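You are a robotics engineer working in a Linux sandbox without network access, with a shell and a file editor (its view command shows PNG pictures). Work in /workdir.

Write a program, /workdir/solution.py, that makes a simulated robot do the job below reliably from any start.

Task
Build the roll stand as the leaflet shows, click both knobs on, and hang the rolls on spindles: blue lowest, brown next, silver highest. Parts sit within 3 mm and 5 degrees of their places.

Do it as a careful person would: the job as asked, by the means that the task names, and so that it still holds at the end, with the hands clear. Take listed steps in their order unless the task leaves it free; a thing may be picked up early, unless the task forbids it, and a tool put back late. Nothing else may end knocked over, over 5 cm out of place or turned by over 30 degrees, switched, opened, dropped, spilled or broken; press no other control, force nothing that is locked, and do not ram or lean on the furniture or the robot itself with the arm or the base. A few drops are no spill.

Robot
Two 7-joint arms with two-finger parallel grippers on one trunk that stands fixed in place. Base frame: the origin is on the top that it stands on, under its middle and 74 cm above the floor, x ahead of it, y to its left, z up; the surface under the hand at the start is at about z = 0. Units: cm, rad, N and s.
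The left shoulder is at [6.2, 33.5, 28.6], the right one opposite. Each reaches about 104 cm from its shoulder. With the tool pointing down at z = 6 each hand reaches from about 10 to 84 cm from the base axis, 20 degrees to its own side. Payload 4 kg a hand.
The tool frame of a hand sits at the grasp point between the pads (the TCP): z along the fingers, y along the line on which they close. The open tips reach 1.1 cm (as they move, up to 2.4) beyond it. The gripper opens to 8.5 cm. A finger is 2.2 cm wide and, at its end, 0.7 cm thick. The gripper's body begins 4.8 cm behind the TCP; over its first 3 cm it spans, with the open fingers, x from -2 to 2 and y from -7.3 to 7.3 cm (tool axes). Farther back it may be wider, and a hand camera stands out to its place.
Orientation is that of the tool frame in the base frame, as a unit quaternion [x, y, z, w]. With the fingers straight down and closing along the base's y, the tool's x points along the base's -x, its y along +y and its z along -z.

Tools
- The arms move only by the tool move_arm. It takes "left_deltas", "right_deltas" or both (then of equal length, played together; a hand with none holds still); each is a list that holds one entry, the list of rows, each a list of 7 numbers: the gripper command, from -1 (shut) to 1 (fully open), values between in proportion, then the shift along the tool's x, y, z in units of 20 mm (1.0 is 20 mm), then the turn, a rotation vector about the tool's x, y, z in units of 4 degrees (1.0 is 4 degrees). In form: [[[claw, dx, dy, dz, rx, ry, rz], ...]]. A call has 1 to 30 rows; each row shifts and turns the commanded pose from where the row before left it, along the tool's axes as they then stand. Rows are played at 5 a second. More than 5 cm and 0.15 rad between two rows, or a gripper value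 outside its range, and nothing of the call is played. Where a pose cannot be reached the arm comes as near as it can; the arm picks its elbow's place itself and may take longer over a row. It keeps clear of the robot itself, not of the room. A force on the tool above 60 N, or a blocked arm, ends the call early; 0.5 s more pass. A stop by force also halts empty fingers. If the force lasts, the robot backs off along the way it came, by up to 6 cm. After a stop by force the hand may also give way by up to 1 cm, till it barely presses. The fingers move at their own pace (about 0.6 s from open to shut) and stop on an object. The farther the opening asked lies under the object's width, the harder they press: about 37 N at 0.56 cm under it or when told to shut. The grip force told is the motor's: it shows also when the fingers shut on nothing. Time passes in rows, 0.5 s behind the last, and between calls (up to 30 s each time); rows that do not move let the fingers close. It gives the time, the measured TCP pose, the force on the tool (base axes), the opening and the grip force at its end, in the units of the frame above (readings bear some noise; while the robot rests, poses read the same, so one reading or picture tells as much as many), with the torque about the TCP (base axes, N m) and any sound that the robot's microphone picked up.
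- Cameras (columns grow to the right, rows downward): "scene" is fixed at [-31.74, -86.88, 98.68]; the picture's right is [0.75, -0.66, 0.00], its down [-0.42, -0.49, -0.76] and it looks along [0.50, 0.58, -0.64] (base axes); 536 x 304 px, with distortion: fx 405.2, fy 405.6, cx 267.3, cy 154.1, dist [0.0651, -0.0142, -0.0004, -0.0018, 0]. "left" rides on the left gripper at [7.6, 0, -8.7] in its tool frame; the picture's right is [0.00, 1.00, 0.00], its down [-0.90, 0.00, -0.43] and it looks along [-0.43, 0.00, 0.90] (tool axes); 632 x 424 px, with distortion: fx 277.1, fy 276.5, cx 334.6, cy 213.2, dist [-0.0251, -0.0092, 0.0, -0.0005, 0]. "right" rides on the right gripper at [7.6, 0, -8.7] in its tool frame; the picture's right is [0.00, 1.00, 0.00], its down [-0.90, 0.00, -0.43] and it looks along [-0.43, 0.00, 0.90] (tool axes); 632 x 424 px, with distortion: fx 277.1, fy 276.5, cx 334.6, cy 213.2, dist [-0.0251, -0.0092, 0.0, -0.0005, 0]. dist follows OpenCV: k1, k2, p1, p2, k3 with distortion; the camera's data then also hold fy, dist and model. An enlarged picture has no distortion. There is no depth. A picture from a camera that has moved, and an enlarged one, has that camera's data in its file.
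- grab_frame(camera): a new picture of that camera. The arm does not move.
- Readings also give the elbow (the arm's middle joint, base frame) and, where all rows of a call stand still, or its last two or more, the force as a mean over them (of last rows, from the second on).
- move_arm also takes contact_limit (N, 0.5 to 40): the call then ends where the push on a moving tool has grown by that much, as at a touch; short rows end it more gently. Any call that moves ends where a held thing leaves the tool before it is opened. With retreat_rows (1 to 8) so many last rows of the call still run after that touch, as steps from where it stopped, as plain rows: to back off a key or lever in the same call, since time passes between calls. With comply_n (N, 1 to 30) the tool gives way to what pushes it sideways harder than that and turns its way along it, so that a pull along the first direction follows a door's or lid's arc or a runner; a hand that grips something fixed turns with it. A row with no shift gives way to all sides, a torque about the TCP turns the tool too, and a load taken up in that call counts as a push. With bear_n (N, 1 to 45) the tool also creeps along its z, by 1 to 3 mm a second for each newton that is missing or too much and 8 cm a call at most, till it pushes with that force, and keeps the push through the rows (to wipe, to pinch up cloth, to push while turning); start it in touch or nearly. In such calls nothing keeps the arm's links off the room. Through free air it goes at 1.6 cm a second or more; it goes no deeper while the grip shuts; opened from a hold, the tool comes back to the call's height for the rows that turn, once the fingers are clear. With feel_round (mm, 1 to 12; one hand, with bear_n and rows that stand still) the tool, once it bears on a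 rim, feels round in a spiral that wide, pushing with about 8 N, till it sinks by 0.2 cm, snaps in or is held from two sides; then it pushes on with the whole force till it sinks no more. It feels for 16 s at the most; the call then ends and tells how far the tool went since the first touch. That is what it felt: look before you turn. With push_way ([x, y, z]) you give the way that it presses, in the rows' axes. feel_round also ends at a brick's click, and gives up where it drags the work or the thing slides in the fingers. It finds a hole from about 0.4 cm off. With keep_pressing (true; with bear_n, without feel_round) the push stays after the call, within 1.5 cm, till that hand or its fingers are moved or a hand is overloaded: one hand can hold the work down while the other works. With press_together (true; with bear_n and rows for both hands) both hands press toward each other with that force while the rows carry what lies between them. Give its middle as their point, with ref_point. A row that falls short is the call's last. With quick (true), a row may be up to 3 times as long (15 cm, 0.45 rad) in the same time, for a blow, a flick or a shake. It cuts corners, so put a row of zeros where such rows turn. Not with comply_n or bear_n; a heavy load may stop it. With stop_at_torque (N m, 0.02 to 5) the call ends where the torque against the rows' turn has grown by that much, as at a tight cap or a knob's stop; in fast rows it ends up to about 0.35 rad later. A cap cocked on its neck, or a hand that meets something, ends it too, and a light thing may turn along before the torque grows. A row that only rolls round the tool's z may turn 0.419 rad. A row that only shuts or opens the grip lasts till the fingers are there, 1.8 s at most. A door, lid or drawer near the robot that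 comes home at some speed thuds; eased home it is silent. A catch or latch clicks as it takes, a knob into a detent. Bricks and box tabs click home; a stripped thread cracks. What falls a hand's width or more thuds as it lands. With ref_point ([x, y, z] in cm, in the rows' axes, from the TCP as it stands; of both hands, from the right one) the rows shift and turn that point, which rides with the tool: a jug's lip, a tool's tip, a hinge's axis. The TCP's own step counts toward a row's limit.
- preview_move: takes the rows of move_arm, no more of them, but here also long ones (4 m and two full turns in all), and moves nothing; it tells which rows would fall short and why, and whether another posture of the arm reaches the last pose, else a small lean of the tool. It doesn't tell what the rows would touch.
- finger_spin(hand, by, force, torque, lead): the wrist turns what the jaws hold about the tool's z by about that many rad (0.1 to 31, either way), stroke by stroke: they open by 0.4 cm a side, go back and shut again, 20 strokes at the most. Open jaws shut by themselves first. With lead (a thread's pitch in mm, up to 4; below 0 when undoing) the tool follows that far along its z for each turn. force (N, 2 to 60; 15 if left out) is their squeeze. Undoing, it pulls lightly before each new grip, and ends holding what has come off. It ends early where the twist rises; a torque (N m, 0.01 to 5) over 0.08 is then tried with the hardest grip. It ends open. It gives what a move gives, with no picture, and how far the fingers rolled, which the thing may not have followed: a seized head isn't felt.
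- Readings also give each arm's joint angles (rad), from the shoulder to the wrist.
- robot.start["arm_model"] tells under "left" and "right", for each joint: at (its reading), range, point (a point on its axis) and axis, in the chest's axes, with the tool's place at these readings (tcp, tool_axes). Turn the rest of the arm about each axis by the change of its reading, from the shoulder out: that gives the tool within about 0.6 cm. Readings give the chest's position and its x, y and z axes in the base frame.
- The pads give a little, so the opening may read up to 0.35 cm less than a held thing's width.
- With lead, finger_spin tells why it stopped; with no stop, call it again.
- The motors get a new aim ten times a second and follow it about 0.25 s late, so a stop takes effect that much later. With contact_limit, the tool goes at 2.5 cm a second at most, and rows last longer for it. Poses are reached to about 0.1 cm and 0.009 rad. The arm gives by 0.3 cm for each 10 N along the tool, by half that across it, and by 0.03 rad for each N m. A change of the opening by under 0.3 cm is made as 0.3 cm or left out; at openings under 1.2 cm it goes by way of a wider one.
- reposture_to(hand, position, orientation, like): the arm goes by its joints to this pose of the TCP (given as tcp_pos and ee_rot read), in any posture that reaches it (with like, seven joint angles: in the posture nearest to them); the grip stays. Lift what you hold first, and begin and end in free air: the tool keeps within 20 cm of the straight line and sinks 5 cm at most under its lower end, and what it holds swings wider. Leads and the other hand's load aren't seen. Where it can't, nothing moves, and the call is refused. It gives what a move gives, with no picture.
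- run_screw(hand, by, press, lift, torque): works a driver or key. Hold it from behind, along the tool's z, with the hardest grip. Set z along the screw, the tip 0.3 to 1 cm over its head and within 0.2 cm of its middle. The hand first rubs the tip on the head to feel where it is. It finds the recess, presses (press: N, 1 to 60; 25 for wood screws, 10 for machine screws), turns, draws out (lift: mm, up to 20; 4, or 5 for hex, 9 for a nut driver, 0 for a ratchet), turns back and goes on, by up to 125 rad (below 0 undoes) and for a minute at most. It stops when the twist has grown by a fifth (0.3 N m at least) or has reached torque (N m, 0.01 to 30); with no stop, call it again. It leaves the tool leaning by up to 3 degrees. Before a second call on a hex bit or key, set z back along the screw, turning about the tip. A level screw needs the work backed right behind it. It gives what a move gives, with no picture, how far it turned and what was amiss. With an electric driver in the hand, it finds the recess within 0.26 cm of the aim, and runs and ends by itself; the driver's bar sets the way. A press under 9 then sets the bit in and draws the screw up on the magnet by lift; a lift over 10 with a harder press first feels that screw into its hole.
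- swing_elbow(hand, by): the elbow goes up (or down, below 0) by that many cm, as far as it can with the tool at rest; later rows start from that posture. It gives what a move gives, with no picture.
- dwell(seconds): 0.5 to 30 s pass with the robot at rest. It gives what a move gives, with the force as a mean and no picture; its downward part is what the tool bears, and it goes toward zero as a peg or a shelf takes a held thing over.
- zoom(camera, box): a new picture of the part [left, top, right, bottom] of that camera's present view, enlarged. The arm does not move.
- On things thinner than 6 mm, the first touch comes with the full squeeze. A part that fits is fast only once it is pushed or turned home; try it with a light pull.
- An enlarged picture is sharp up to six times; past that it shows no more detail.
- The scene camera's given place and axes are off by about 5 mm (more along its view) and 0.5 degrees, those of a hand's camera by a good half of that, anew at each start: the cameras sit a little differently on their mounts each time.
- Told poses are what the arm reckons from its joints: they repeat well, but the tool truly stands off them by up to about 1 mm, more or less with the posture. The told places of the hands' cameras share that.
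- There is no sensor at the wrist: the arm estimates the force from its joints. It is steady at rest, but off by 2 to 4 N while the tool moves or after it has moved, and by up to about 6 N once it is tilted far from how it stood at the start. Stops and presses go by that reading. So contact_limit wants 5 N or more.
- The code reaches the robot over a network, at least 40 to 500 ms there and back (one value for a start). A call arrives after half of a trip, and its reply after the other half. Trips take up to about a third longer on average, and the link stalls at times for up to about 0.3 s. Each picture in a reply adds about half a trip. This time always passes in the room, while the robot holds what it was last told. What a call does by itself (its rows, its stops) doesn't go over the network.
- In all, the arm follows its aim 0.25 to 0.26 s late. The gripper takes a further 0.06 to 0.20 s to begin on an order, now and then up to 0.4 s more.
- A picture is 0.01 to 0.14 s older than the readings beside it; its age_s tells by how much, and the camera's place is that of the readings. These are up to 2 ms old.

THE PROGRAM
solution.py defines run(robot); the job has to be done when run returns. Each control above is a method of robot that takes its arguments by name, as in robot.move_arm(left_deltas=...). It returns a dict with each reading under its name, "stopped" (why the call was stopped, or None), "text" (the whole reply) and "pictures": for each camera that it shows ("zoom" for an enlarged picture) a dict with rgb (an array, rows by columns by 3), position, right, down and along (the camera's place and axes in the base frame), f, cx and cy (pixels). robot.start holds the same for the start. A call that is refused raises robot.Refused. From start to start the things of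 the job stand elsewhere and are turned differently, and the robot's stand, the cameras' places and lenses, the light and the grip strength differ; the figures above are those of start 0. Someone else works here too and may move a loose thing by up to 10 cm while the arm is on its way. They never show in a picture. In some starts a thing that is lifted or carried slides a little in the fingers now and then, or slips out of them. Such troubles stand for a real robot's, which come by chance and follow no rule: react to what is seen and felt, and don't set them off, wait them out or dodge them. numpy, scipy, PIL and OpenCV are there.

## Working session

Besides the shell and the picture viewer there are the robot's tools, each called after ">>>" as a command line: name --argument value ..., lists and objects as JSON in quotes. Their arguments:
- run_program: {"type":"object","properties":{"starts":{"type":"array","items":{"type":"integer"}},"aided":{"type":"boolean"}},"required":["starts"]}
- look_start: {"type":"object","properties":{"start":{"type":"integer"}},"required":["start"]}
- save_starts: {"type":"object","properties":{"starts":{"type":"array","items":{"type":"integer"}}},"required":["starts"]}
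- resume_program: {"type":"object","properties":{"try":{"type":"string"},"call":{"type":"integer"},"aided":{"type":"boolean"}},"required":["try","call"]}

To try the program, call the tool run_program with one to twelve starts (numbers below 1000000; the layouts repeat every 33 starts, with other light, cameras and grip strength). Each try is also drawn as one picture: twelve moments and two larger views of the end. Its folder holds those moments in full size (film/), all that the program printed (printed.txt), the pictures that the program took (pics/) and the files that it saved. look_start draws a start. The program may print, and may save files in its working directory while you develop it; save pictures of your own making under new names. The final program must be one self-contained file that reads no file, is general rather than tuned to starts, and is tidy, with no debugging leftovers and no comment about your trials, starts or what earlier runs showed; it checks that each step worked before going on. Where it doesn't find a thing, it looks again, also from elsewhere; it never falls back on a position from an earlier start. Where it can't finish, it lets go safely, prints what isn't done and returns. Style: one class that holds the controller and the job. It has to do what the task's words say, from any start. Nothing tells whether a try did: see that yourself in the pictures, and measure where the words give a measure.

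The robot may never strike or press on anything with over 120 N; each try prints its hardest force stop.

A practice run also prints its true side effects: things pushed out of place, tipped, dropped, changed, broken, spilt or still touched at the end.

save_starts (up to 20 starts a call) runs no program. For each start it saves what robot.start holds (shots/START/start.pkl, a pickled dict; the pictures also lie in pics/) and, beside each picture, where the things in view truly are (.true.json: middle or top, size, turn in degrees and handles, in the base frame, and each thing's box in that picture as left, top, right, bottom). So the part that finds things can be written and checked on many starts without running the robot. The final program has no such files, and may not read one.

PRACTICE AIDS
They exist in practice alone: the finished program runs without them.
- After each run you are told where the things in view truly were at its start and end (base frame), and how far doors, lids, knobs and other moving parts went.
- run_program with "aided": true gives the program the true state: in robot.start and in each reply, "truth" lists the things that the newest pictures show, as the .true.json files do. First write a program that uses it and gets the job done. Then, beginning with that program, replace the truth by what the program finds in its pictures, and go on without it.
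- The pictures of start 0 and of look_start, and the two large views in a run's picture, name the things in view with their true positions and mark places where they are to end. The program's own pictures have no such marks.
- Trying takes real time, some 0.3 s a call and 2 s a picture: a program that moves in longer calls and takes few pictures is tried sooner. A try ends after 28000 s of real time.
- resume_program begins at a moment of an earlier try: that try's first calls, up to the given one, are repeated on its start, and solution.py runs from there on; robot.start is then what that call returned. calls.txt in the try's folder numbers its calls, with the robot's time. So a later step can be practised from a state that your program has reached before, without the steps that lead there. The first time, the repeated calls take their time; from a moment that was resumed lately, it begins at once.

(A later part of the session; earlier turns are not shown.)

View /tmp/m3.png

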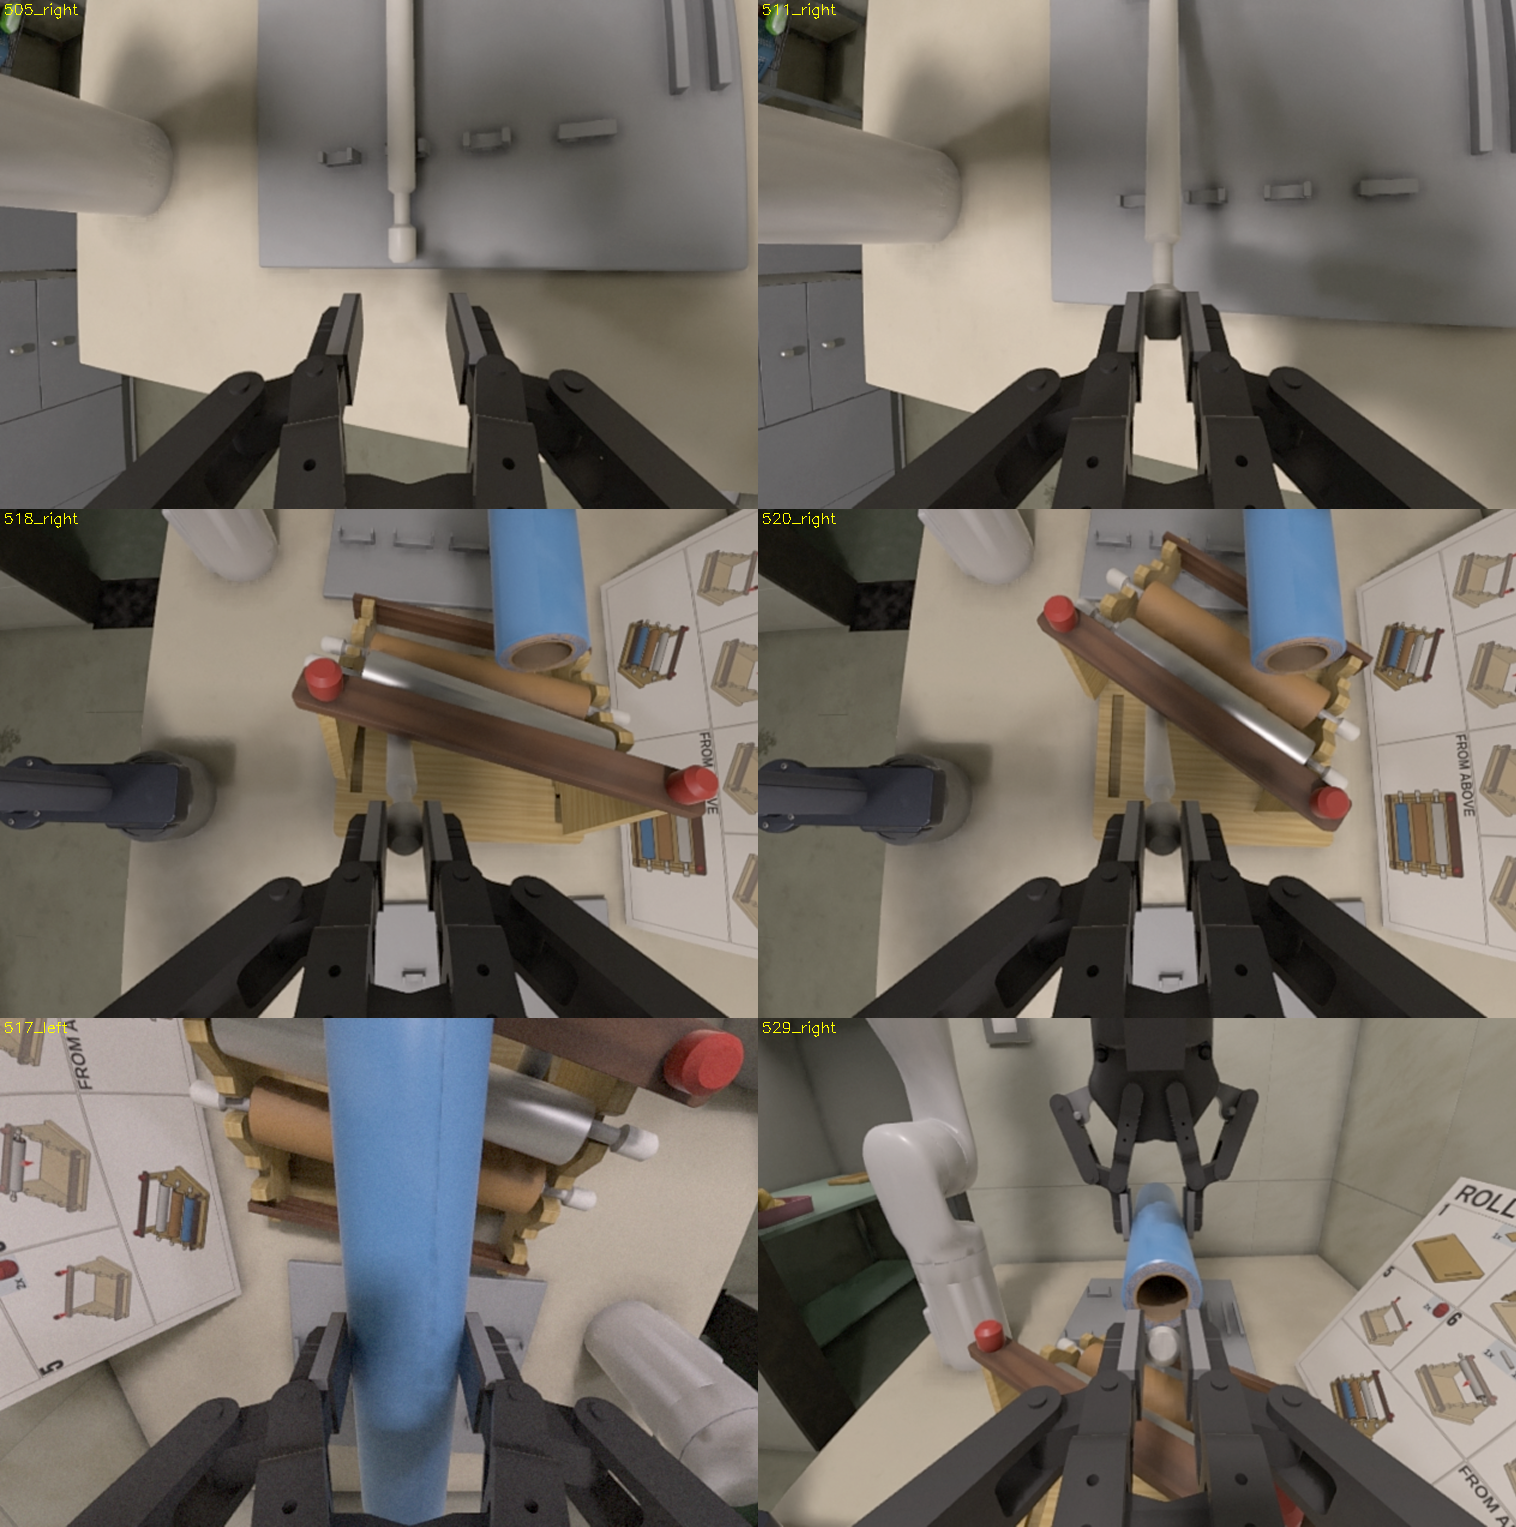

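```bash
cd /workdir; cat dev/p3_vision.py; cat dev/p4_survey.py
```

```text
    # ------------------------------------------------------------ seeing

    def look(self, hand):
        return self.new_view(hand, self.robot.grab_frame(camera=hand)["pictures"][hand])

    def new_view(self, hand, picture):
        told = self.tool[hand] @ self.camera[hand]
        view = Record(hand=hand, told=told, pose=told @ self.mount[hand], dist=picture.get("dist", np.zeros(5)),
                      focal=np.array([picture["f"], picture.get("fy", picture["f"])]),
                      centre=np.array([picture["cx"], picture["cy"]]),
                      image=cv2.GaussianBlur(np.float32(picture["rgb"]), (0, 0), 0.6))
        view.screen = self.robot_depths(view)
        tints = np.log(cv2.GaussianBlur(view.image, (0, 0), 0.7) + 2)
        view.tints = np.dstack([tints[..., 0] - tints[..., 1], tints[..., 2] - tints[..., 1], tints[..., 1]])
        if hand not in self.white:
            self.white[hand] = self.bench_tint(view)
        view.tints -= np.float32([*self.white[hand][:2], np.percentile(view.tints[::4, ::4, 2], 80)])
        return view

    def robot_depths(self, view):
        """At a quarter of the picture's size, how far off the robot itself blocks the view."""
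        rows, columns = np.indices(np.array(view.image.shape[:2]) // 4 + 1)
        flat = (4 * np.dstack([columns, rows]) - view.centre) / view.focal
        rays = np.float32(unit(np.dstack([flat * (1 - view.dist[0] * np.sum(flat ** 2, -1, keepdims=True)), np.ones(rows.shape)])))
        depths = np.full(rows.shape, 1000, np.float32)
        other = OTHER[view.hand]
        body = hand_balls(round(self.width[other], 1))
        body = body[body[:, 3] > 1]
        balls = np.vstack([self.trunk_balls(), carried(self.tool[other], body)]
                          + [self.arm_balls(hand, self.joints[hand]) for hand in HANDS])
        for centre, radius in zip(moved(inverse(view.pose), balls[:, :3]), balls[:, 3]):
            if centre[2] > 0 and norm(centre) > radius + 2:
                depths[rays @ np.float32(centre) > np.sqrt(centre @ centre - radius ** 2)] = centre[2]
        for hand in HANDS:
            palm = (1.7, [(3.4, -4.8), (3.4, -8.0), (0, -8.0), (0, -4.8)])
            for (half, corners), side in itertools.product(finger_pieces(round(self.width[hand], 1)) + [palm], (-1, 1)):
                corners = np.array([(x, side * y, z) for y, z in corners for x in (-half, half)])
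                pixels, away = project(view, moved(self.tool[hand], corners))
                if away.min() > 0.5:
                    cv2.fillConvexPoly(depths, cv2.convexHull(np.int32(np.clip(pixels * 4, -1e5, 1e5))), 0.0, shift=4)
        return cv2.erode(depths, np.ones((3, 3)))

    @staticmethod
    def bench_tint(view):
        """The commonest light and nearly neutral tint where the bench top lies in the view."""
        points = np.array(list(itertools.product(np.arange(0, 50, 1.5), np.arange(-55, 55, 1.5), [0.0])))
        pixels, depths = project(view, points)
        tints = sample(view.tints, pixels)[in_sight(view, pixels, depths)]
        tints = tints[norm(tints[:, :2] - [0.08, -0.11]) < 0.22]
        tints = tints[tints[:, 2] > np.percentile(tints[:, 2], 55)]
        near = norm((tints[:, None] - tints) / [0.03, 0.04, 0.2]) < 1
        return np.median(tints[near[np.argmax(near.sum(1))]], 0)

    @staticmethod
    def body(parts, spread, axes=None):
        """Parts that move as one, with their leeway along and about the given axes (else the bench's, turned with the part)."""
        if axes is None:
            pose = parts[0].pose
            ahead = pose[:3, 0] if abs(pose[2, 0]) < 0.7 else pose[:3, 1]
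            axes = shift(*moved(pose, parts[0].shape.middle)) @ turn(Z, heading(ahead))
        return Record(parts=parts, spread=np.array(spread, float), axes=axes, went=np.zeros(6),
                      places=[inverse(axes) @ part.pose for part in parts])

    def traces(self, body, view, leeway):
        """For each part of the body that shows, its edges and the colour steps within the leeway of them."""
        for part in body.parts:
            edges = outline(part, view, self.parts.values())
            if len(edges.points) > 3:
                reach = np.clip(np.percentile(norm(leverage(edges, body.axes) * leeway), 80) * 2.5 + 3, 4, 45)
                yield edges, steps_across(view, edges, part.shape.colour, int(reach))

    @staticmethod
    def nudge(body, step):
        body.went = gap(body.axes, body.axes @ motion(body.went) @ motion(step))
        for part, place in zip(body.parts, body.places):
            part.pose = body.axes @ motion(body.went) @ place

    @staticmethod
    def stacked(traces):
        """Offsets, weights and pixels per cm of all traces together."""
        most = max(places.shape[1] for _, (places, _) in traces)
        return ([np.vstack([np.pad(steps[k], ((0, 0), (0, most - steps[k].shape[1]))) for _, steps in traces]) for k in (0, 1)]
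                + [np.concatenate([norm(edges.gain) for edges, _ in traces])])

    def snap(self, body, views, guesses=30):
        """Brings a body from anywhere within its leeway roughly onto its edges."""
        traces = [trace for view in views for trace in self.traces(body, view, body.spread)]
        if traces:
            slopes = np.vstack([leverage(edges, body.axes) for edges, _ in traces])
            firsts = np.random.default_rng(0).normal(size=(guesses, 6)) * body.spread * np.linspace(0, 1.3, guesses)[:, None]
            blur = 0.35 * np.median(norm(slopes * body.spread) / self.stacked(traces)[2])
            some = slice(None, None, len(slopes) // 400 + 1)
            self.nudge(body, align(slopes[some], *[rows[some] for rows in self.stacked(traces)], firsts, -body.went,
                                   body.spread, blur * 0.7 ** np.arange(9)))

    def fit(self, bodies, views, loose=(), mounts=False, blurs=(0.15, 0.04)):
        """Lays the bodies exactly on their edges; loose views, and if asked the cameras' mounts, may give as well."""
        spread = np.concatenate([body.spread for body in bodies] + [[0.07] * 3 + [0.07] * 3] * len(loose)
                                + [[0.25, 0.25, 0.45] + [0.35] * 3] * 2 * mounts)
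        given = np.zeros((len(loose), 6))
        for blur in blurs:
            traces, slopes = [], []
            for (b, body), view in itertools.product(enumerate(bodies), views):
                for edges, steps in self.traces(body, view, np.r_[[blur] * 3, 0, 0, 0]):
                    rows = np.zeros((len(edges.points), len(spread) // 6, 6))
                    rows[:, b] = leverage(edges, body.axes @ motion(body.went))
                    columns = [len(bodies) + k for k, other in enumerate(loose) if other is view]
                    rows[:, columns + [HANDS.index(view.hand) - 2] * mounts] = -leverage(edges, view.pose)[:, None]
                    traces.append((edges, steps))
                    slopes.append(rows.reshape(len(rows), -1))
            if not traces:
                return
            went = np.concatenate([body.went for body in bodies] + list(given)
                                  + [gap(np.eye(4), self.mount[hand]) for hand in HANDS] * mounts)
            step = align(np.vstack(slopes), *self.stacked(traces), np.zeros((1, len(spread))), -went, spread,
                         blur * 0.7 ** np.arange(7)).reshape(-1, 6)
            for body, part_step in zip(bodies, step):
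                self.nudge(body, part_step)
            given += step[len(bodies):len(bodies) + len(loose)]
            for hand, mount_step in zip(HANDS * mounts, step[-2:]):
                self.mount[hand] = self.mount[hand] @ motion(mount_step)
            for view in views:
                view.pose = view.told @ self.mount[view.hand]
            for view, offset in zip(loose, given):
                view.pose = view.pose @ motion(offset)

    def match(self, part, views, claims=None):
        """How well the part shows on all its sides where it is thought to be (0 to 1), and how many cm of edge are in sight."""
        hits, counts = np.zeros(8), np.zeros(8)
        for k, view in enumerate(views):
            edges = outline(part, view, self.parts.values())
            if len(edges.points) > 3:
                places, weights = steps_across(view, edges, part.shape.colour, 4)
                width = np.hypot(1.0, 0.05 * norm(edges.gain))[:, None]
                hit = np.max(weights * np.exp(-0.5 * (places / width) ** 2), 1)
                if claims:
                    hit *= 1 - 0.7 * sample(claims[k], edges.pixels)
                outward = edges.gain @ self.body([part], 0).axes[:3, :3]
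                sides = np.rint(np.arctan2(outward[:, 1], outward[:, 0]) * 4 / np.pi).astype(int) % 8
                hits += np.bincount(sides, hit * np.where(edges.rim, 1.0, 0.3), 8)
                counts += np.bincount(sides, np.where(edges.rim, 1.0, 0.3), 8)
        return (np.sum(np.sqrt(hits)) / (np.sum(np.sqrt(counts)) + 1)) ** 2, counts.sum() * part.shape.step

    def claimed(self, view, but):
        """A mask of the edges in the view that belong to known parts."""
        mask = np.zeros(view.image.shape[:2], np.float32)
        for part in self.parts.values():
            if part is not but:
                edges = outline(part, view, [other for other in self.parts.values() if other is not but])
                along = edges.across[:, ::-1] * [1, -1] * norm(edges.gain)[:, None] * part.shape.step / 2
                cv2.polylines(mask, list(np.int32(np.rint(np.stack([edges.pixels - along, edges.pixels + along], 1)))), False, 1.0, 2)
        return mask

    def plan_view(self, part, views, cells, height):
        """Seen from above at this height: where the part's colour shows, and how strong and which way the edges run."""
        points = np.dstack([cells, np.full(cells.shape[:2], height)])
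        total, count = np.zeros((3,) + cells.shape[:2], np.float32), np.zeros(cells.shape[:2], np.float32)
        for view in views:
            pixels, depths = project(view, points)
            taken = np.max([hull(view, moved(other.pose, other.shape.points)) for other in self.parts.values()
                            if other is not part and other.shape.colour != "grey"] + [hull(view, np.zeros((0, 3)))], 0)
            free = in_sight(view, pixels, depths) & (sample(cv2.dilate(taken, np.ones((5, 5))), pixels) < 0.5)
            tints = sample(cv2.blur(view.tints, (2, 2)), pixels)
            total += free * np.array([likeness(tints, part.shape.colour), *edge_field(tints * [2, 2, 1], 0.06)])
            count += free
        total[0] += 0.1 * (0.2 + 0.7 * total[0].sum() / (count.sum() + 1))
        return total / (count + 0.1)

    def candidates(self, part, rest, views, area, count):
        """The poses in the area at which the part, resting this way, gets the most votes from the views."""
        cells = np.dstack(np.meshgrid(*[np.arange(low - 18, high + 18, CELL) for low, high in area]))
        size = [fft.next_fast_len(n) for n in cells.shape[:2]]
        heights = moved(rest, part.shape.points)[:, 2]
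        layers = np.linspace(heights.min(), heights.max(), 5 if np.ptp(heights) > 6 else 2)
        half = int(part.shape.radius / CELL) + 6
        patch = np.dstack(np.meshgrid(*[CELL / 3 * np.arange(-3 * half - 1, 3 * half + 2)] * 2))
        yaws = np.arange(0, 360 if part.kind == "panel" else 180, max(3, 30 / part.shape.radius))
        votes = np.zeros((len(yaws), *size), np.float32)

        def tally(fields, kernels):
            return fft.irfft2(np.sum(fields * np.conj(fft.rfft2(np.float32(kernels), size)), 0), size)

        for low, high in zip(layers, layers[1:]):
            fields = fft.rfft2(self.plan_view(part, views, cells, (low + high) / 2), size)
            foot = np.float32(np.any([distance(part.shape, moved(inverse(rest), np.dstack([patch, np.full(patch.shape[:2], z)]))) < 0.05
                                      for z in np.linspace(low + 0.15, high - 0.15, 5)], 0))
            for k, yaw in enumerate(yaws):
                turned = cv2.warpAffine(foot, cv2.getRotationMatrix2D([3 * half + 1] * 2, -yaw, 1), foot.shape)
                inside = cv2.resize(turned, [2 * half + 1] * 2, interpolation=cv2.INTER_AREA)
                ring = cv2.dilate(inside, np.ones((7, 7))) - inside
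                votes[k] += tally(fields[:1], [inside / inside.sum() - 0.6 * ring / ring.sum()])
                if len(layers) == 2:
                    facing = np.rint((np.degrees(np.arctan2(*np.gradient(inside))) - yaw) / 90) % 4
                    sides = [edge_field(inside[..., None], 0.3) * (facing == side) for side in range(4)]
                    votes[k] += (sum(np.sqrt(np.maximum(tally(fields[1:], side), 0)) for side in sides)
                                 / sum(np.sqrt(np.hypot(*side).sum()) for side in sides)) ** 2
        votes = np.roll(votes, (half, half), (1, 2))[:, :cells.shape[0], :cells.shape[1]]
        votes[:, np.any((cells < np.transpose(area)[0]) | (cells > np.transpose(area)[1]), -1)] = -9
        poses = []
        for _ in range(count):
            k, row, column = np.unravel_index(np.argmax(votes), votes.shape)
            poses.append(shift(*cells[row, column]) @ turn(Z, yaws[k]) @ rest)
            alike = abs(np.sin(np.radians(yaws - yaws[k]) * 180 / (yaws[-1] + yaws[1]))) < 1.5 / part.shape.radius
            votes[alike] -= 9 * (norm(cells - cells[row, column]) < 2.2)
        return poses

    def free_space(self, part, area):
        """A function that tells, to a cm, how far points are from the bench and all else that this part could rest on."""
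        low, high = np.c_[np.transpose(area) + [[-15], [15]], (-2, 28)].astype(int)
        cells = np.indices(high - low).transpose(1, 2, 3, 0) + low
        things = self.obstacles(HANDS[0], [part], alone=True).things
        free = np.min([cells @ normal - offset for normal, offset in self.limits]
                      + [norm(cells[..., :2] - arm.points[0, :2]) - 4.8 for arm in self.arms.values()]
                      + [distance(thing.shape, moved(inverse(thing.pose), cells)) for thing in things], 0)
        return lambda points: free[tuple(np.moveaxis(np.clip(np.rint(points).astype(int), low, high - 1) - low, -1, 0))]

    def stray_edges(self, part, view, claim):
        """The view's edge field near the part's colour, without what belongs to known parts, the robot or the room."""
        bench = BENCH[np.all([BENCH @ normal >= offset for normal, offset in self.limits], 0)]
        known = np.max([claim, cv2.resize(view.screen, claim.shape[::-1]) < 999, 0.8 - 0.8 * hull(view, bench)]
                       + [hull(view, moved(fixture.pose, fixture.shape.points)) for fixture in self.fixtures], 0)
        weight = (1 - cv2.dilate(known, np.ones((5, 5)))) * (0.1 + cv2.dilate(likeness(view.tints, part.shape.colour), np.ones((5, 5))))
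        return np.float32(edge_field(view.tints * [2, 2, 1], 0.06) * weight).transpose(1, 2, 0)

    def tumbles(self, part, views, claims, area, count):
        """The poses in the area that fit the stray edges best, for a part that may have come to rest in any way."""
        random, many, size = np.random.default_rng(0), 30000, part.shape.radius
        fields = [self.stray_edges(part, view, claim) for view, claim in zip(views, claims)]
        free, corners = self.free_space(part, area), random.choice(part.shape.points, 40) - part.shape.middle
        angles = np.c_[random.uniform(0, 360, many), random.laplace(0, 12, (many, 2)) + [0, 180] * random.integers(2, size=(many, 1))]
        turns = Rotation.from_euler("ZYX", angles, degrees=True)
        lowest = np.min(turns.as_matrix()[:, 2] @ corners.T, 1)
        middles = np.c_[random.uniform(*np.transpose(area), (many, 2)), random.exponential(2.0, many) - lowest]
        for blur, kept in ((7, 500), (7, 400), (5, 300), (5, 200), (3.5, 150), (2.5, 100), (2.5, 60), (1.8, 50), (1.8, count)):
            clear = free(middles[:, None] + corners @ turns.as_matrix().transpose(0, 2, 1)).min(1)
            scores = (sketch_match(part.kind, middles, turns, views, [blur * cv2.GaussianBlur(field, (0, 0), blur) for field in fields])
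                      / (1 + (np.where(clear < 0, clear, clear / 2) / (1 + blur / 7)) ** 4))
            best = unlike(middles, turns, np.argsort(-scores), 2 + size / 4, size, kept)
            strays = random.normal(size=(2, 30, len(best), 3)) * blur / 7 * np.linspace(0, 1.5, 30)[:, None, None]
            strays[0] += strays[0][..., :1] * size / 6 * turns[best].apply(X)
            middles = (middles[best] + strays[0]).reshape(-1, 3)
            turns = Rotation.from_rotvec(strays[1].reshape(-1, 3) / size * 1.3) * turns[np.tile(best, 30)]
        return [frame(*axes.T[:2], middle) @ shift(*-part.shape.middle) for middle, axes in zip(middles[:count], turns[:count].as_matrix())]

    def find(self, part, views, rests, area):
        """Looks for the part all over the area, and next to its like in the rack; gives the match at the best place."""
        claims = [self.claimed(view, part) for view in views]
        guesses = [(pose, spread) for rest, spread in rests
                   for pose in self.candidates(part, rest, views, area, {"panel": 10, "silver": 16}.get(part.kind, 4))]
        guesses += [(other.pose @ shift(z=side * RACK_PITCH) @ turn(Y, flip), rests[0][1]) for other in self.parts.values()
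                    if other is not part and other.kind == part.kind == "panel" for side in (1, -1) for flip in (0, 180)]
        if part.lost:
            spins = {"rail": (0, 90, 180, 270), "tie": (0, 90)}.get(part.kind, (0,))
            guesses += [(pose @ turn(X, spin), TUMBLED) for pose in self.tumbles(part, views, claims, area, 12) for spin in spins]
        if part.lost and part.kind == "spindle":
            guesses += [guess for roll in map(self.parts.get, SEATS) if roll.hold and not roll.lost for guess in in_roll(roll)]
        return self.best_guess(part, views, guesses, claims)

    def best_guess(self, part, views, guesses, claims=None):
        """Leaves the part where it matches best near these poses, each within its leeway; gives that match."""
        found = []
        for part.pose, spread in guesses:
            self.snap(self.body([part], spread), views, 80)
            self.snap(self.body([part], 0.6 * np.array(spread)), views, 80 if part.lost else 30)
            score, seen = self.match(part, views, claims)
            score *= min(1.0, seen / part.shape.radius / 2.5) * (not self.overlaps(part))
            found.append((score * (0.7 if part.lost and self.floats(part) else 1.0), score, part.pose))
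        _, score, part.pose = max(found, key=lambda item: item[0])
        return score

    def gaps(self, part, trays):
        """For each other part, with or without the trays, how far this one's points are from it."""
        points = moved(part.pose, part.shape.points)
        return [distance(other.shape, moved(inverse(other.pose), points)) for other in self.parts.values()
                if other is not part and (trays or other.shape.colour != "grey")]

    def overlaps(self, part):
        """Whether the part would reach deep into the bench or into another part."""
        return moved(part.pose, part.shape.points)[:, 2].min() < -0.7 or any(np.mean(gaps < -0.1) > 0.12 for gaps in self.gaps(part, False))

    def floats(self, part):
        return np.min([moved(part.pose, part.shape.points)[:, 2], *self.gaps(part, True)]) > 0.5

    # ------------------------------------------------------------ finding the parts

    def glance(self, hand, target, reach, lean=0.0, yaws=(-90, -60, -120, -30, -150, 90, 150, 30)):
        """A view of the target from above, in a list that is empty if the hand cannot get there."""
        if self.visit(hand, [viewpoint(target, reach + more, yaw, lean) for more in (0, 5) for yaw in yaws]):
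            return [self.look(hand)]
        return []

    def lookouts(self):
        """Further places to look from: hand and point of the bench."""
        wall = -self.limits[2][1]
        return [("left", (16, min(wall - 14, 54), 0)), ("left", (18, 12, 0)), ("right", (16, -50, 0)), ("right", (18, -14, 0)),
                ("left", (42, wall - 26, 0)), ("right", (42, wall - 90, 0))]

    def views_of(self, spot, reach):
        """Two views of a spot from different sides, by an empty hand if there is one."""
        yaws, views = (-60, -150, -30, -120, -90, 180, 0, 150, 30, 120, 60, 90), []
        poses = [viewpoint(spot, reach + more, yaw, lean) for lean, more, yaw in itertools.product((18, 40, -10), (0, 6), yaws)]
        for hand in sorted(HANDS, key=lambda side: norm(self.arms[side].points[0, :3] - spot) + 100 * len(self.holds[side])):
            while len(views) < 2 and self.visit(hand, poses):
                views.append(self.look(hand))
                poses = [pose for pose in poses if angle(moved(pose, CAMERA) - spot, views[0].pose[:3, 3] - spot) > 22]
        return views

    def locate(self, part, views, rests, area, lookouts):
        """Finds a part, and gives its match; until it is sure it takes more views, of the likeliest place and then from the lookouts."""
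        score = self.find(part, views, rests, area)
        if score < SURE[part.kind]:
            views += self.views_of(part.pose[:3, 3] * [1, 1, 0], 36)
            while (score := self.find(part, views, rests, area)) < SURE[part.kind] and lookouts:
                views += self.glance(*lookouts.pop(0), 44)
        print(part.name, round(score, 2), part.pose[:3, 3].round(1))  # DEV
        return score

    def examine(self, part):
        """Looks closely at a loose part, to tell exactly where it rests, and a knob on which end or side; gives its match."""
        views, found = self.views_of(part.pose[:3, 3], 18 + part.shape.radius), []
        rolling = 3.0 * X * (part.kind in ("panel", "rail", "tie"))
        self.snap(self.body([part], LOOSE + np.r_[0, 0, 0, rolling]), views, 80)
        for part.pose in [shift(*part.pose[:3, 3]) @ stance for stance in STANCES] if part.kind == "knob" else [part.pose]:
            body = self.body([part], np.r_[0.2, 0.2, 0.3, rolling + (0.1, 1.0, 10 / part.shape.radius)])
            self.snap(body, views)
            self.fit([body], views)
            found.append((self.match(part, views)[0], part.pose))
        score, part.pose = max(found, key=lambda item: item[0])
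        print(" examine", part.name, len(views), np.array([s for s, _ in found]), part.pose[:3, 3], part.pose[:3, 0])  # DEV
        if part.kind == "knob":
            if self.wrong_way_round(part, views):
                part.pose = part.pose @ turn(Z, 180)
            if abs(rise := min(KNOB_LEVELS - part.pose[2, 3], key=abs)) < 0.5 or not part.strayed:
                part.pose = shift(z=rise) @ part.pose
        return score

    @staticmethod
    def wrong_way_round(knob, views):
        """Whether the views show the knob's bore, which is dark, where its top is thought to be, or the top for the bore."""
        votes = 0.0
        for view in views:
            facing = unit(moved(inverse(knob.pose), view.pose[:3, 3]))[0]
            rings = np.array([np.c_[np.full(18, np.sign(facing) * KNOB_HEIGHT / 2), circle(radius, (0, 0))] for radius in (0.3, 0.76)])
            inner, outer = sample(view.image[..., 0], project(view, moved(knob.pose, rings))[0])
            dark = np.percentile(inner, 25) < 0.45 * np.median(outer)
            print("  bore %.2f %.2f" % (facing, np.percentile(inner, 25) / np.median(outer)), end="")  # DEV
            votes += (facing if dark else -facing) * (abs(facing) > 0.5)
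        return votes > 0

    def discover(self, name, views, area, lookouts):
        """Finds a part that is not known yet."""
        kind = name.rstrip(" 123")
        part = self.new_part(kind, np.eye(4), name)
        if self.locate(part, views, RESTS[kind], area, lookouts) < 0.7 * SURE[kind]:
            raise Trouble(f"the {name} is nowhere to be seen")
        self.parts[name] = part
        return part

    def survey(self):
        """Finds all parts, and how the cameras sit on the hands."""
        views, near, self.parts, self.fixtures = [], [], {}, [self.new_part("mast foot", np.eye(4))]
        self.limits = [(Z, 19.0), (-X, -62.0), (-Y, -max(50.0, self.robot.start["left_tcp_pos"][1] + 9))]
        for hand, side in (("left", 1), ("right", -1)):
            views += self.glance(hand, (26, 29 * side, 0), 52, yaws=(-35, -60, -10, -90))
        base = self.discover("base", views, [(15, 50), (-30, 40)], [("right", (32, -10, 0)), ("left", (32, 15, 0))])
        middle = base.pose[:3, 3] + BASE_TOP * Z
        self.limits[2] = (-Y, -middle[1] - 56)
        for hand, side in (("right", -1), ("left", 1)):
            near += self.glance(hand, middle, 33, 15, (-60, -40, -80)) + self.glance(hand, middle, 34, 5, (-170, -150, 170, -125))
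            views += self.glance(hand, (35, middle[1] + 32 * side, 0), 47, yaws=(-150, -125, -100, 180))
        self.snap(self.body([base], FLAT), near)
        base.pose = levelled(base.pose)
        self.fit([self.body([base], STILL)], views + near, views + near, mounts=True, blurs=(0.6, 0.4, 0.2, 0.1))
        lookouts, bench = self.lookouts(), [(1, 52), (middle[1] - 62, middle[1] + 62)]
        for name in ("tie", "rail", "spindle 1", "spindle 2", "spindle 3", "blue", "brown", "panel 1", "panel 2"):
            self.discover(name, views, bench, lookouts)
        racked = [part for part in self.parts.values() if part.kind not in SEATS]
        for part in racked:
            rest = RESTS[part.kind][0][0]
            part.pose = levelled(part.pose @ inverse(rest)) @ rest
        self.fit([self.body([part], STILL) for part in racked], views + near, views + near, mounts=True, blurs=(0.3, 0.15, 0.05))
        for name, side in (("left tray", 1), ("right tray", -1)):
            tray = self.discover(name, views, [(22, 45), sorted(middle[1] + side * np.array([20, 52]))], [])
            tray.pose = tray.pose @ turn(Z, -90 * round(heading(tray.pose[:3, 0]) / 90))
        for name in ("knob 1", "knob 2", "silver"):
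            self.discover(name, views, bench, lookouts)
        self.mark_out(views + near)
        for name in ("silver", "blue", "brown", "knob 1", "knob 2"):
            self.examine(self.parts[name])

    def mark_out(self, views):
        """Reckons where the walls are from the trays, and finds the leaflet; where that does not show, its whole row is kept clear."""
        left, right = (self.parts[name].pose[:3, 3] for name in ("left tray", "right tray"))
        middle, leaflet = (left[1] + right[1]) / 2, self.new_part("leaflet", np.eye(4))
        self.limits = [(Z, 0.0), (-X, -right[0] - 38), (-Y, -max(middle + 56, left[1] + 21))]
        guesses = [(shift(right[0] + x, middle + y), (1.0, 1.5, 0.1, 0.1, 0.3, 1.0)) for x in (15.5, 17.5) for y in range(-9, 10, 3)]
        if self.best_guess(leaflet, views, guesses) > SURE["leaflet"]:
            leaflet.pose = shift(x=-0.4) @ levelled(leaflet.pose)
            self.fixtures.append(leaflet)
        else:
            face = unit(np.array([-26.5, 0, 19.3]))
            self.limits.append((face, face[0] * (right[0] + 15)))
        print("leaflet", len(self.fixtures), leaflet.pose[:3, 3])  # DEV

    def find_again(self, part):
        """Looks for a part that has been moved or has fallen, round where it last was and then all over the bench.

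        The walls are only reckoned with a margin, so they give way a little to a part that lies in it.
        """
        last, spot, wall = part.pose, part.pose[:3, 3] * [1, 1, 0], -self.limits[2][1]
        views, rests = self.views_of(spot, 38), RESTS[part.kind] + FALLEN[part.kind]
        if last[2, 3] < 6:
            rests.append((inverse(levelled(last)) @ last, (0.8, 0.8, 0.8, 4.0, 4.0, 2.5)))
        part.strayed = True
        for area, lookouts, enough in (([(at - 24, at + 24) for at in spot[:2]], [], 1.0), ([(1, 60), (wall - 118, wall)], self.lookouts(), 0.7)):
            views += [view for lookout in lookouts for view in self.glance(*lookout, 44)]
            far = self.locate(part, views, rests, area, []) / SURE[part.kind]
            if far > 0.45 and (close := self.examine(part) / SURE[part.kind]) > 0.45 and max(far, close) > enough:
                break
        else:
            part.pose = last
            raise Trouble(f"the {part.name} is nowhere to be seen")
        part.lost = False
        points = moved(part.pose, part.shape.points)
        self.limits[1:] = [(normal, np.clip(np.min(points @ normal) - 0.1, offset - 2.5, offset)) for normal, offset in self.limits[1:]]

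    def find_stand(self):
        """Looks at the stand from above, and all round for it if it has been moved."""
        base = self.parts["base"]
        last, parts = base.pose, self.parts
        views, found = self.views_of(last[:3, 3] + BASE_TOP * Z, 40), []
        self.parts = {name: part for name, part in parts.items() if part.place is None}
        self.find(base, views, RESTS["base"], [(at - 14, at + 14) for at in last[:2, 3]])
        self.parts = parts
        for base.pose in (last, base.pose @ turn(Z, 180 * (angle(base.pose[:3, 0], last[:3, 0]) > 90))):
            stand = self.stand()
            self.snap(stand, views)
            self.fit([stand], views)
            found.append((self.match(base, views)[0], base.pose))
        score, base.pose = max(found, key=lambda item: item[0])
        print("stand", round(score, 2), gap(last, base.pose))  # DEV
        self.stand()
        if score < 0.3 * SURE["base"]:
            raise Trouble("the stand is nowhere to be seen")
        self.stand_checked = True
```

```bash
cd /workdir; grep -n "^[A-Z_, ]* = " dev/p1_shapes.py | cut -c1-200; grep -n "^def " dev/p1_shapes.py | cut -c1-120; ls dev; cat dev/t_again.py | head -40
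```

```text
17:HANDS = ("left", "right")
18:OTHER = {"left": "right", "right": "left"}
19:X, Y, Z = np.eye(3)
20:OPEN = 8.5
21:SHORT = "it fell short"
133:GRID, CELL = 0.05, 0.5
286:SLOT_X, BASE_TOP = 11.3, 2.0
287:RAIL_Y, RAIL_FLOOR, RAIL_NOTCH = -9.2, 2.3, 1.2
288:STUD_Y, POST_TOP = 9.3, 12.6
289:SEATS = {"silver": (5.5, 7.8), "brown": (0.0, 5.8), "blue": (-5.5, 3.8)}
290:CORE, SPINDLE_RADIUS, NECK_RADIUS, SPINDLE_END, ROLL_END = 1.3, 0.8, 0.4, 14.5, 9.97
291:SAG = CORE - SPINDLE_RADIUS
292:KNOB_HEIGHT = KNOB_WIDTH = 2.1
293:KNOB_LEVELS = KNOB_HEIGHT / 2 + np.array([0, 1, BASE_TOP, BASE_TOP + POST_TOP + 1])
295:PANEL_OUTLINE = ([(-10.5, 0), (-6, 0), (-6, -0.8), (-5.8, -1), (5.8, -1), (6, -0.8), (6, 0), (10.5, 0),
301:STUD = solid([[(0, 0), (0, 0.4), (2.0, 0.4), (2.1, 0.3), (2.1, 0)]], place=frame(Y, -X, (STUD_Y, POST_TOP, 0)))
302:SLOTS = [oblong(0.65, 6.05, at=(x, 0)) for x in (-SLOT_X, SLOT_X)]
303:SHAPES = {
323:UPRIGHT, ON_END, DOWN = frame(X, Z), frame(Z, Y), frame(-X, Y)
324:CAMERA, CAMERA_PITCH = np.array([7.65, 0, -8.66]), 25.4
327:FLAT, RACKED, LOOSE = (0.7, 0.7, 0.1, 0.2, 0.2, 2.5), (0.8, 0.8, 0.1, 0.7, 0.3, 2.5), (0.8, 0.8, 0.9, 0.1, 4.0, 2.5)
328:STILL, IN_HAND = (0.5, 0.5, 0.03, 0.1, 0.1, 1.5), (0.4, 0.1, 0.3, 0.3, 2.0, 0.3)
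329:TUMBLED, SHIFTED, IN_ROLL = (1.0, 1.0, 1.0, 6.0, 6.0, 4.0), (0.6, 0.3, 0.1, 0.1, 0.3, 1.0), (0.8, 0.2, 0.2, 0.1, 1.0, 0.7)
330:SEATED, HUNG = (0.2, 0.15, 0.3, 0.5, 0.5, 0.5), (0.35, 0.2, 0.08, 0.1, 0.3, 0.7)
331:RELEASE, GENTLE, RACK_PITCH = 0.6, 10.0, 4.7
332:SURE = {"base": 0.25, "left tray": 0.1, "right tray": 0.1, "leaflet": 0.2, "panel": 0.3, "rail": 0.38, "tie": 0.4,
334:RESTS = {"base": [(np.eye(4), FLAT)], "left tray": [(np.eye(4), FLAT)], "right tray": [(np.eye(4), FLAT)],
339:FALLEN = {kind: [(shift(z=height + 0.8) @ turn(X, flip), (0.8, 0.8, 0.8, 4.0, 4.0, 2.5)) for flip in (0, 180)[:1 + (kind == "panel")]]
342:STANCES = [ON_END, ON_END @ turn(Z, 180)] + [turn(Z, yaw) for yaw in range(0, 360, 30)]
345:PLACES = {"panel": [shift(x, 0, BASE_TOP) @ frame(Y, Z) for x in (-SLOT_X, SLOT_X)],
350:ENTRIES = {"panel": [(0, 0, 4.0), (0, 0, 1.6)], "rail": [(0, 0, 6.0), (0, 0, 3.0)], "tie": [(0, 0, 5.0), (0, 0, 2.6)],
354:ASIDE, ALONGSIDE, BEFORE, BEGUN, THROUGH = (-26.0, 6.2, 0), (-4.5, 6.2, 0), (-26.0, 0, 0), (-23.0, 0, 0), (0.12, 0, 0)
357:MEETING_SPOTS = [(x, y, z, abs(x - 34) / 30 + abs(y - 14) / 30 + (z - 25) / 8) for x in (34, 42, 28) for y in (16, 6, 26, -4) for z in (25, 31)]
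360:KNOB_SPOTS = [(x, y, KNOB_LEVELS[2]) for x, y in ((0, 0), (0, 4), (0, -4), (4, 0), (-4, 0))]
363:SLIDES = [shift(x, 0, z) @ turn(Y, pitch) for x, z in ((0, 0), (0, 0.8), (0, 1.6), (-1, 0.3), (1, 0.3))
366:BENCH = np.array(list(itertools.product(np.arange(-2, 70, 1.5), np.arange(-75, 75, 1.5), [0.0])))
369:NEARBY = np.array(list(itertools.product(np.linspace(-0.6, 0.6, 41), repeat=2)))
420:TURNING_HOLDS = [(90, 0.35, 0.6, 4.0, 2.0), (90, 0.35, 0.6, 4.5, 1.0), (90, 0.35, 0.25, 5.0, 0.8), (75, 0.3, 0.5, 4.2, 1.4),
424:SPINDLE_HOLDS = [(-13.75, -0.9, 25, 0.0), (-13.65, -0.9, 15, 0.8), (-13.55, -0.22, 25, 1.2), (-13.45, -0.9, 0, 3.0), (-13.45, -0.5, 0, 3.5)]
512:COLOURS = {"wood": ((0.12, -0.39, -0.35), (0.07, 0.12, 0.55)), "dark": ((0.21, -0.02, -0.95), (0.08, 0.10, 0.50)),
26:def shift(x=0.0, y=0.0, z=0.0):
32:def turn(axis, degrees):
38:def frame(x, y, origin=(0, 0, 0)):
46:def motion(step):
51:def gap(a, b):
57:def inverse(pose):
64:def moved(pose, points):
68:def norm(vectors):
72:def unit(vectors):
76:def heading(vector):
80:def angle(a, b):
84:def carried(pose, balls):
89:def apart(balls, others):
95:def spaced(a, b, step):
101:def levelled(pose):
106:def upright(pose):
111:def level_ways(a, b):
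121:def line(stops, step=4.0, degrees=8.0):
136:def solid(rings, span=None, place=np.eye(4)):
151:def depth_in(piece, points):
166:def distance(shape, points):
170:def edge_points(piece, step):
198:def limb_points(piece, eye, step):
218:def skin_points(piece, step):
241:def shape(solids, colour=None, step=0.4, width=None):
251:def oblong(x, y, radius=0.0, at=(0, 0)):
260:def circle(radius, at):
264:def mirrored(half):
268:def notch(x, floor, half, rise, flare):
275:def roll_shape(radius, width, colour):
280:def tray_shape(cradles, height, reach):
372:def in_roll(roll):
377:def viewpoint(target, reach, yaw, lean=0.0):
383:def tip_depth(opening):
389:def finger_pieces(opening):
401:def hand_balls(opening):
427:def new_hold(cost, pose, width, clearance, proper=True):
432:def pinches(kind, tips, way, across, pitches, clearance, cost=0.0, width=None):
446:def holds(kind):
472:def makeshifts(kind):
490:def easiest(choices):
494:def twins(kind, pose):
518:def likeness(tints, colour):
524:def project(view, points):
535:def sample(image, pixels):
543:def in_sight(view, pixels, depths):
549:def hull(view, points):
557:def hidden(points, eye, part, margin):
574:def outline(part, view, others):
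596:def steps_across(view, edges, colour, reach):
621:def edge_field(image, strong):
628:def sketch(kind):
637:def sketch_match(kind, middles, turns, views, fields):
653:def unlike(middles, turns, order, least, size, count):
665:def leverage(edges, pose):
670:def align(slopes, places, weights, scales, firsts, expected, spread, blurs):
calls.py
crop.py
ed.py
h_270.py
h_drop.py
h_exp1.py
h_exp2.py
h_exp3.py
h_job.py
h_panel.py
h_survey.py
kin0.py
mini.py
ortho.py
p1_shapes.py
p2_arm.py
p3_vision.py
p4_survey.py
p5_handle.py
p6_job.py
picmap.py
rec.py
replay.py
rs.py
t_23.py
t_270.py
t_again.py
t_ax.py
t_axial.py
t_axial2.py
t_axial3.py
t_bias.py
t_blind.py
t_bore.py
t_cache.py
t_cal.py
t_cen.py
t_cmd.py
t_col.py
t_dbg.py
t_det.py
t_dim.py
t_est.py
t_fall.py
t_find.py
t_fing.py
t_fit.py
t_gamma.py
t_grab.py
t_hyp.py
t_inside.py
t_knob.py
t_last.py
t_last2.py
t_leaf.py
t_lens.py
t_mount.py
t_rad.py
t_res.py
t_room.py
t_route.py
t_show.py
t_sil.py
t_sil2.py
t_sil3.py
t_sil4.py
t_slide.py
t_slide2.py
t_survey.py
t_tumble.py
util.py
"""Kinematic dry run: a trouble while hanging a roll, and the step tried again."""
from t_fall import *
def again(a):
    k,n=a; out=io.StringIO(); t=time.time()
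    with contextlib.redirect_stdout(out):
        try:
            r,j=setup(n); j.look_inside=lambda *a:None; j.find=lambda *a:1.0; j.locate=lambda *a:1.0
            j.stand_up_knobs(); j.face_stand(); build(j,k); aim=j.aim; first=[1]
            def once(*a):
                if first: first.pop(); raise Trouble('injected')
                return aim(*a)
            j.aim=once; tilt=[0]; move=r.move_arm
            def watch(**kw):
                for h in HANDS:
                    if h+'_deltas' in kw and j.holds[h][1:]:
                        P=j.tool[h]
                        for row in kw[h+'_deltas'][0]:
                            P=P@motion(np.array(row[1:])*[2,2,2,4,4,4]); tilt[0]=max(tilt[0],abs(90-angle((P@j.holds[h][1].grip)[:3,0],Z)))
                return move(**kw)
            r.move_arm=watch
            res=j.persist(j.hang,*j.steps[k],tries=4),round(tilt[0],1)
        except Exception: res=traceback.format_exc()[-700:]
    L=out.getvalue().splitlines()
    return f"{k} {n} {res} t={r.t:.0f} cpu={time.time()-t:.0f} | "+' ; '.join(' '.join(l.split()) for l in L if l.startswith(('Trouble','  hang')))
if __name__=='__main__':
    with Pool(2) as p:
        for s in p.imap(again,[(int(w),int(n)) for w in sys.argv[1].split(',') for n in sys.argv[2:]]): print(s,flush=True)
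```

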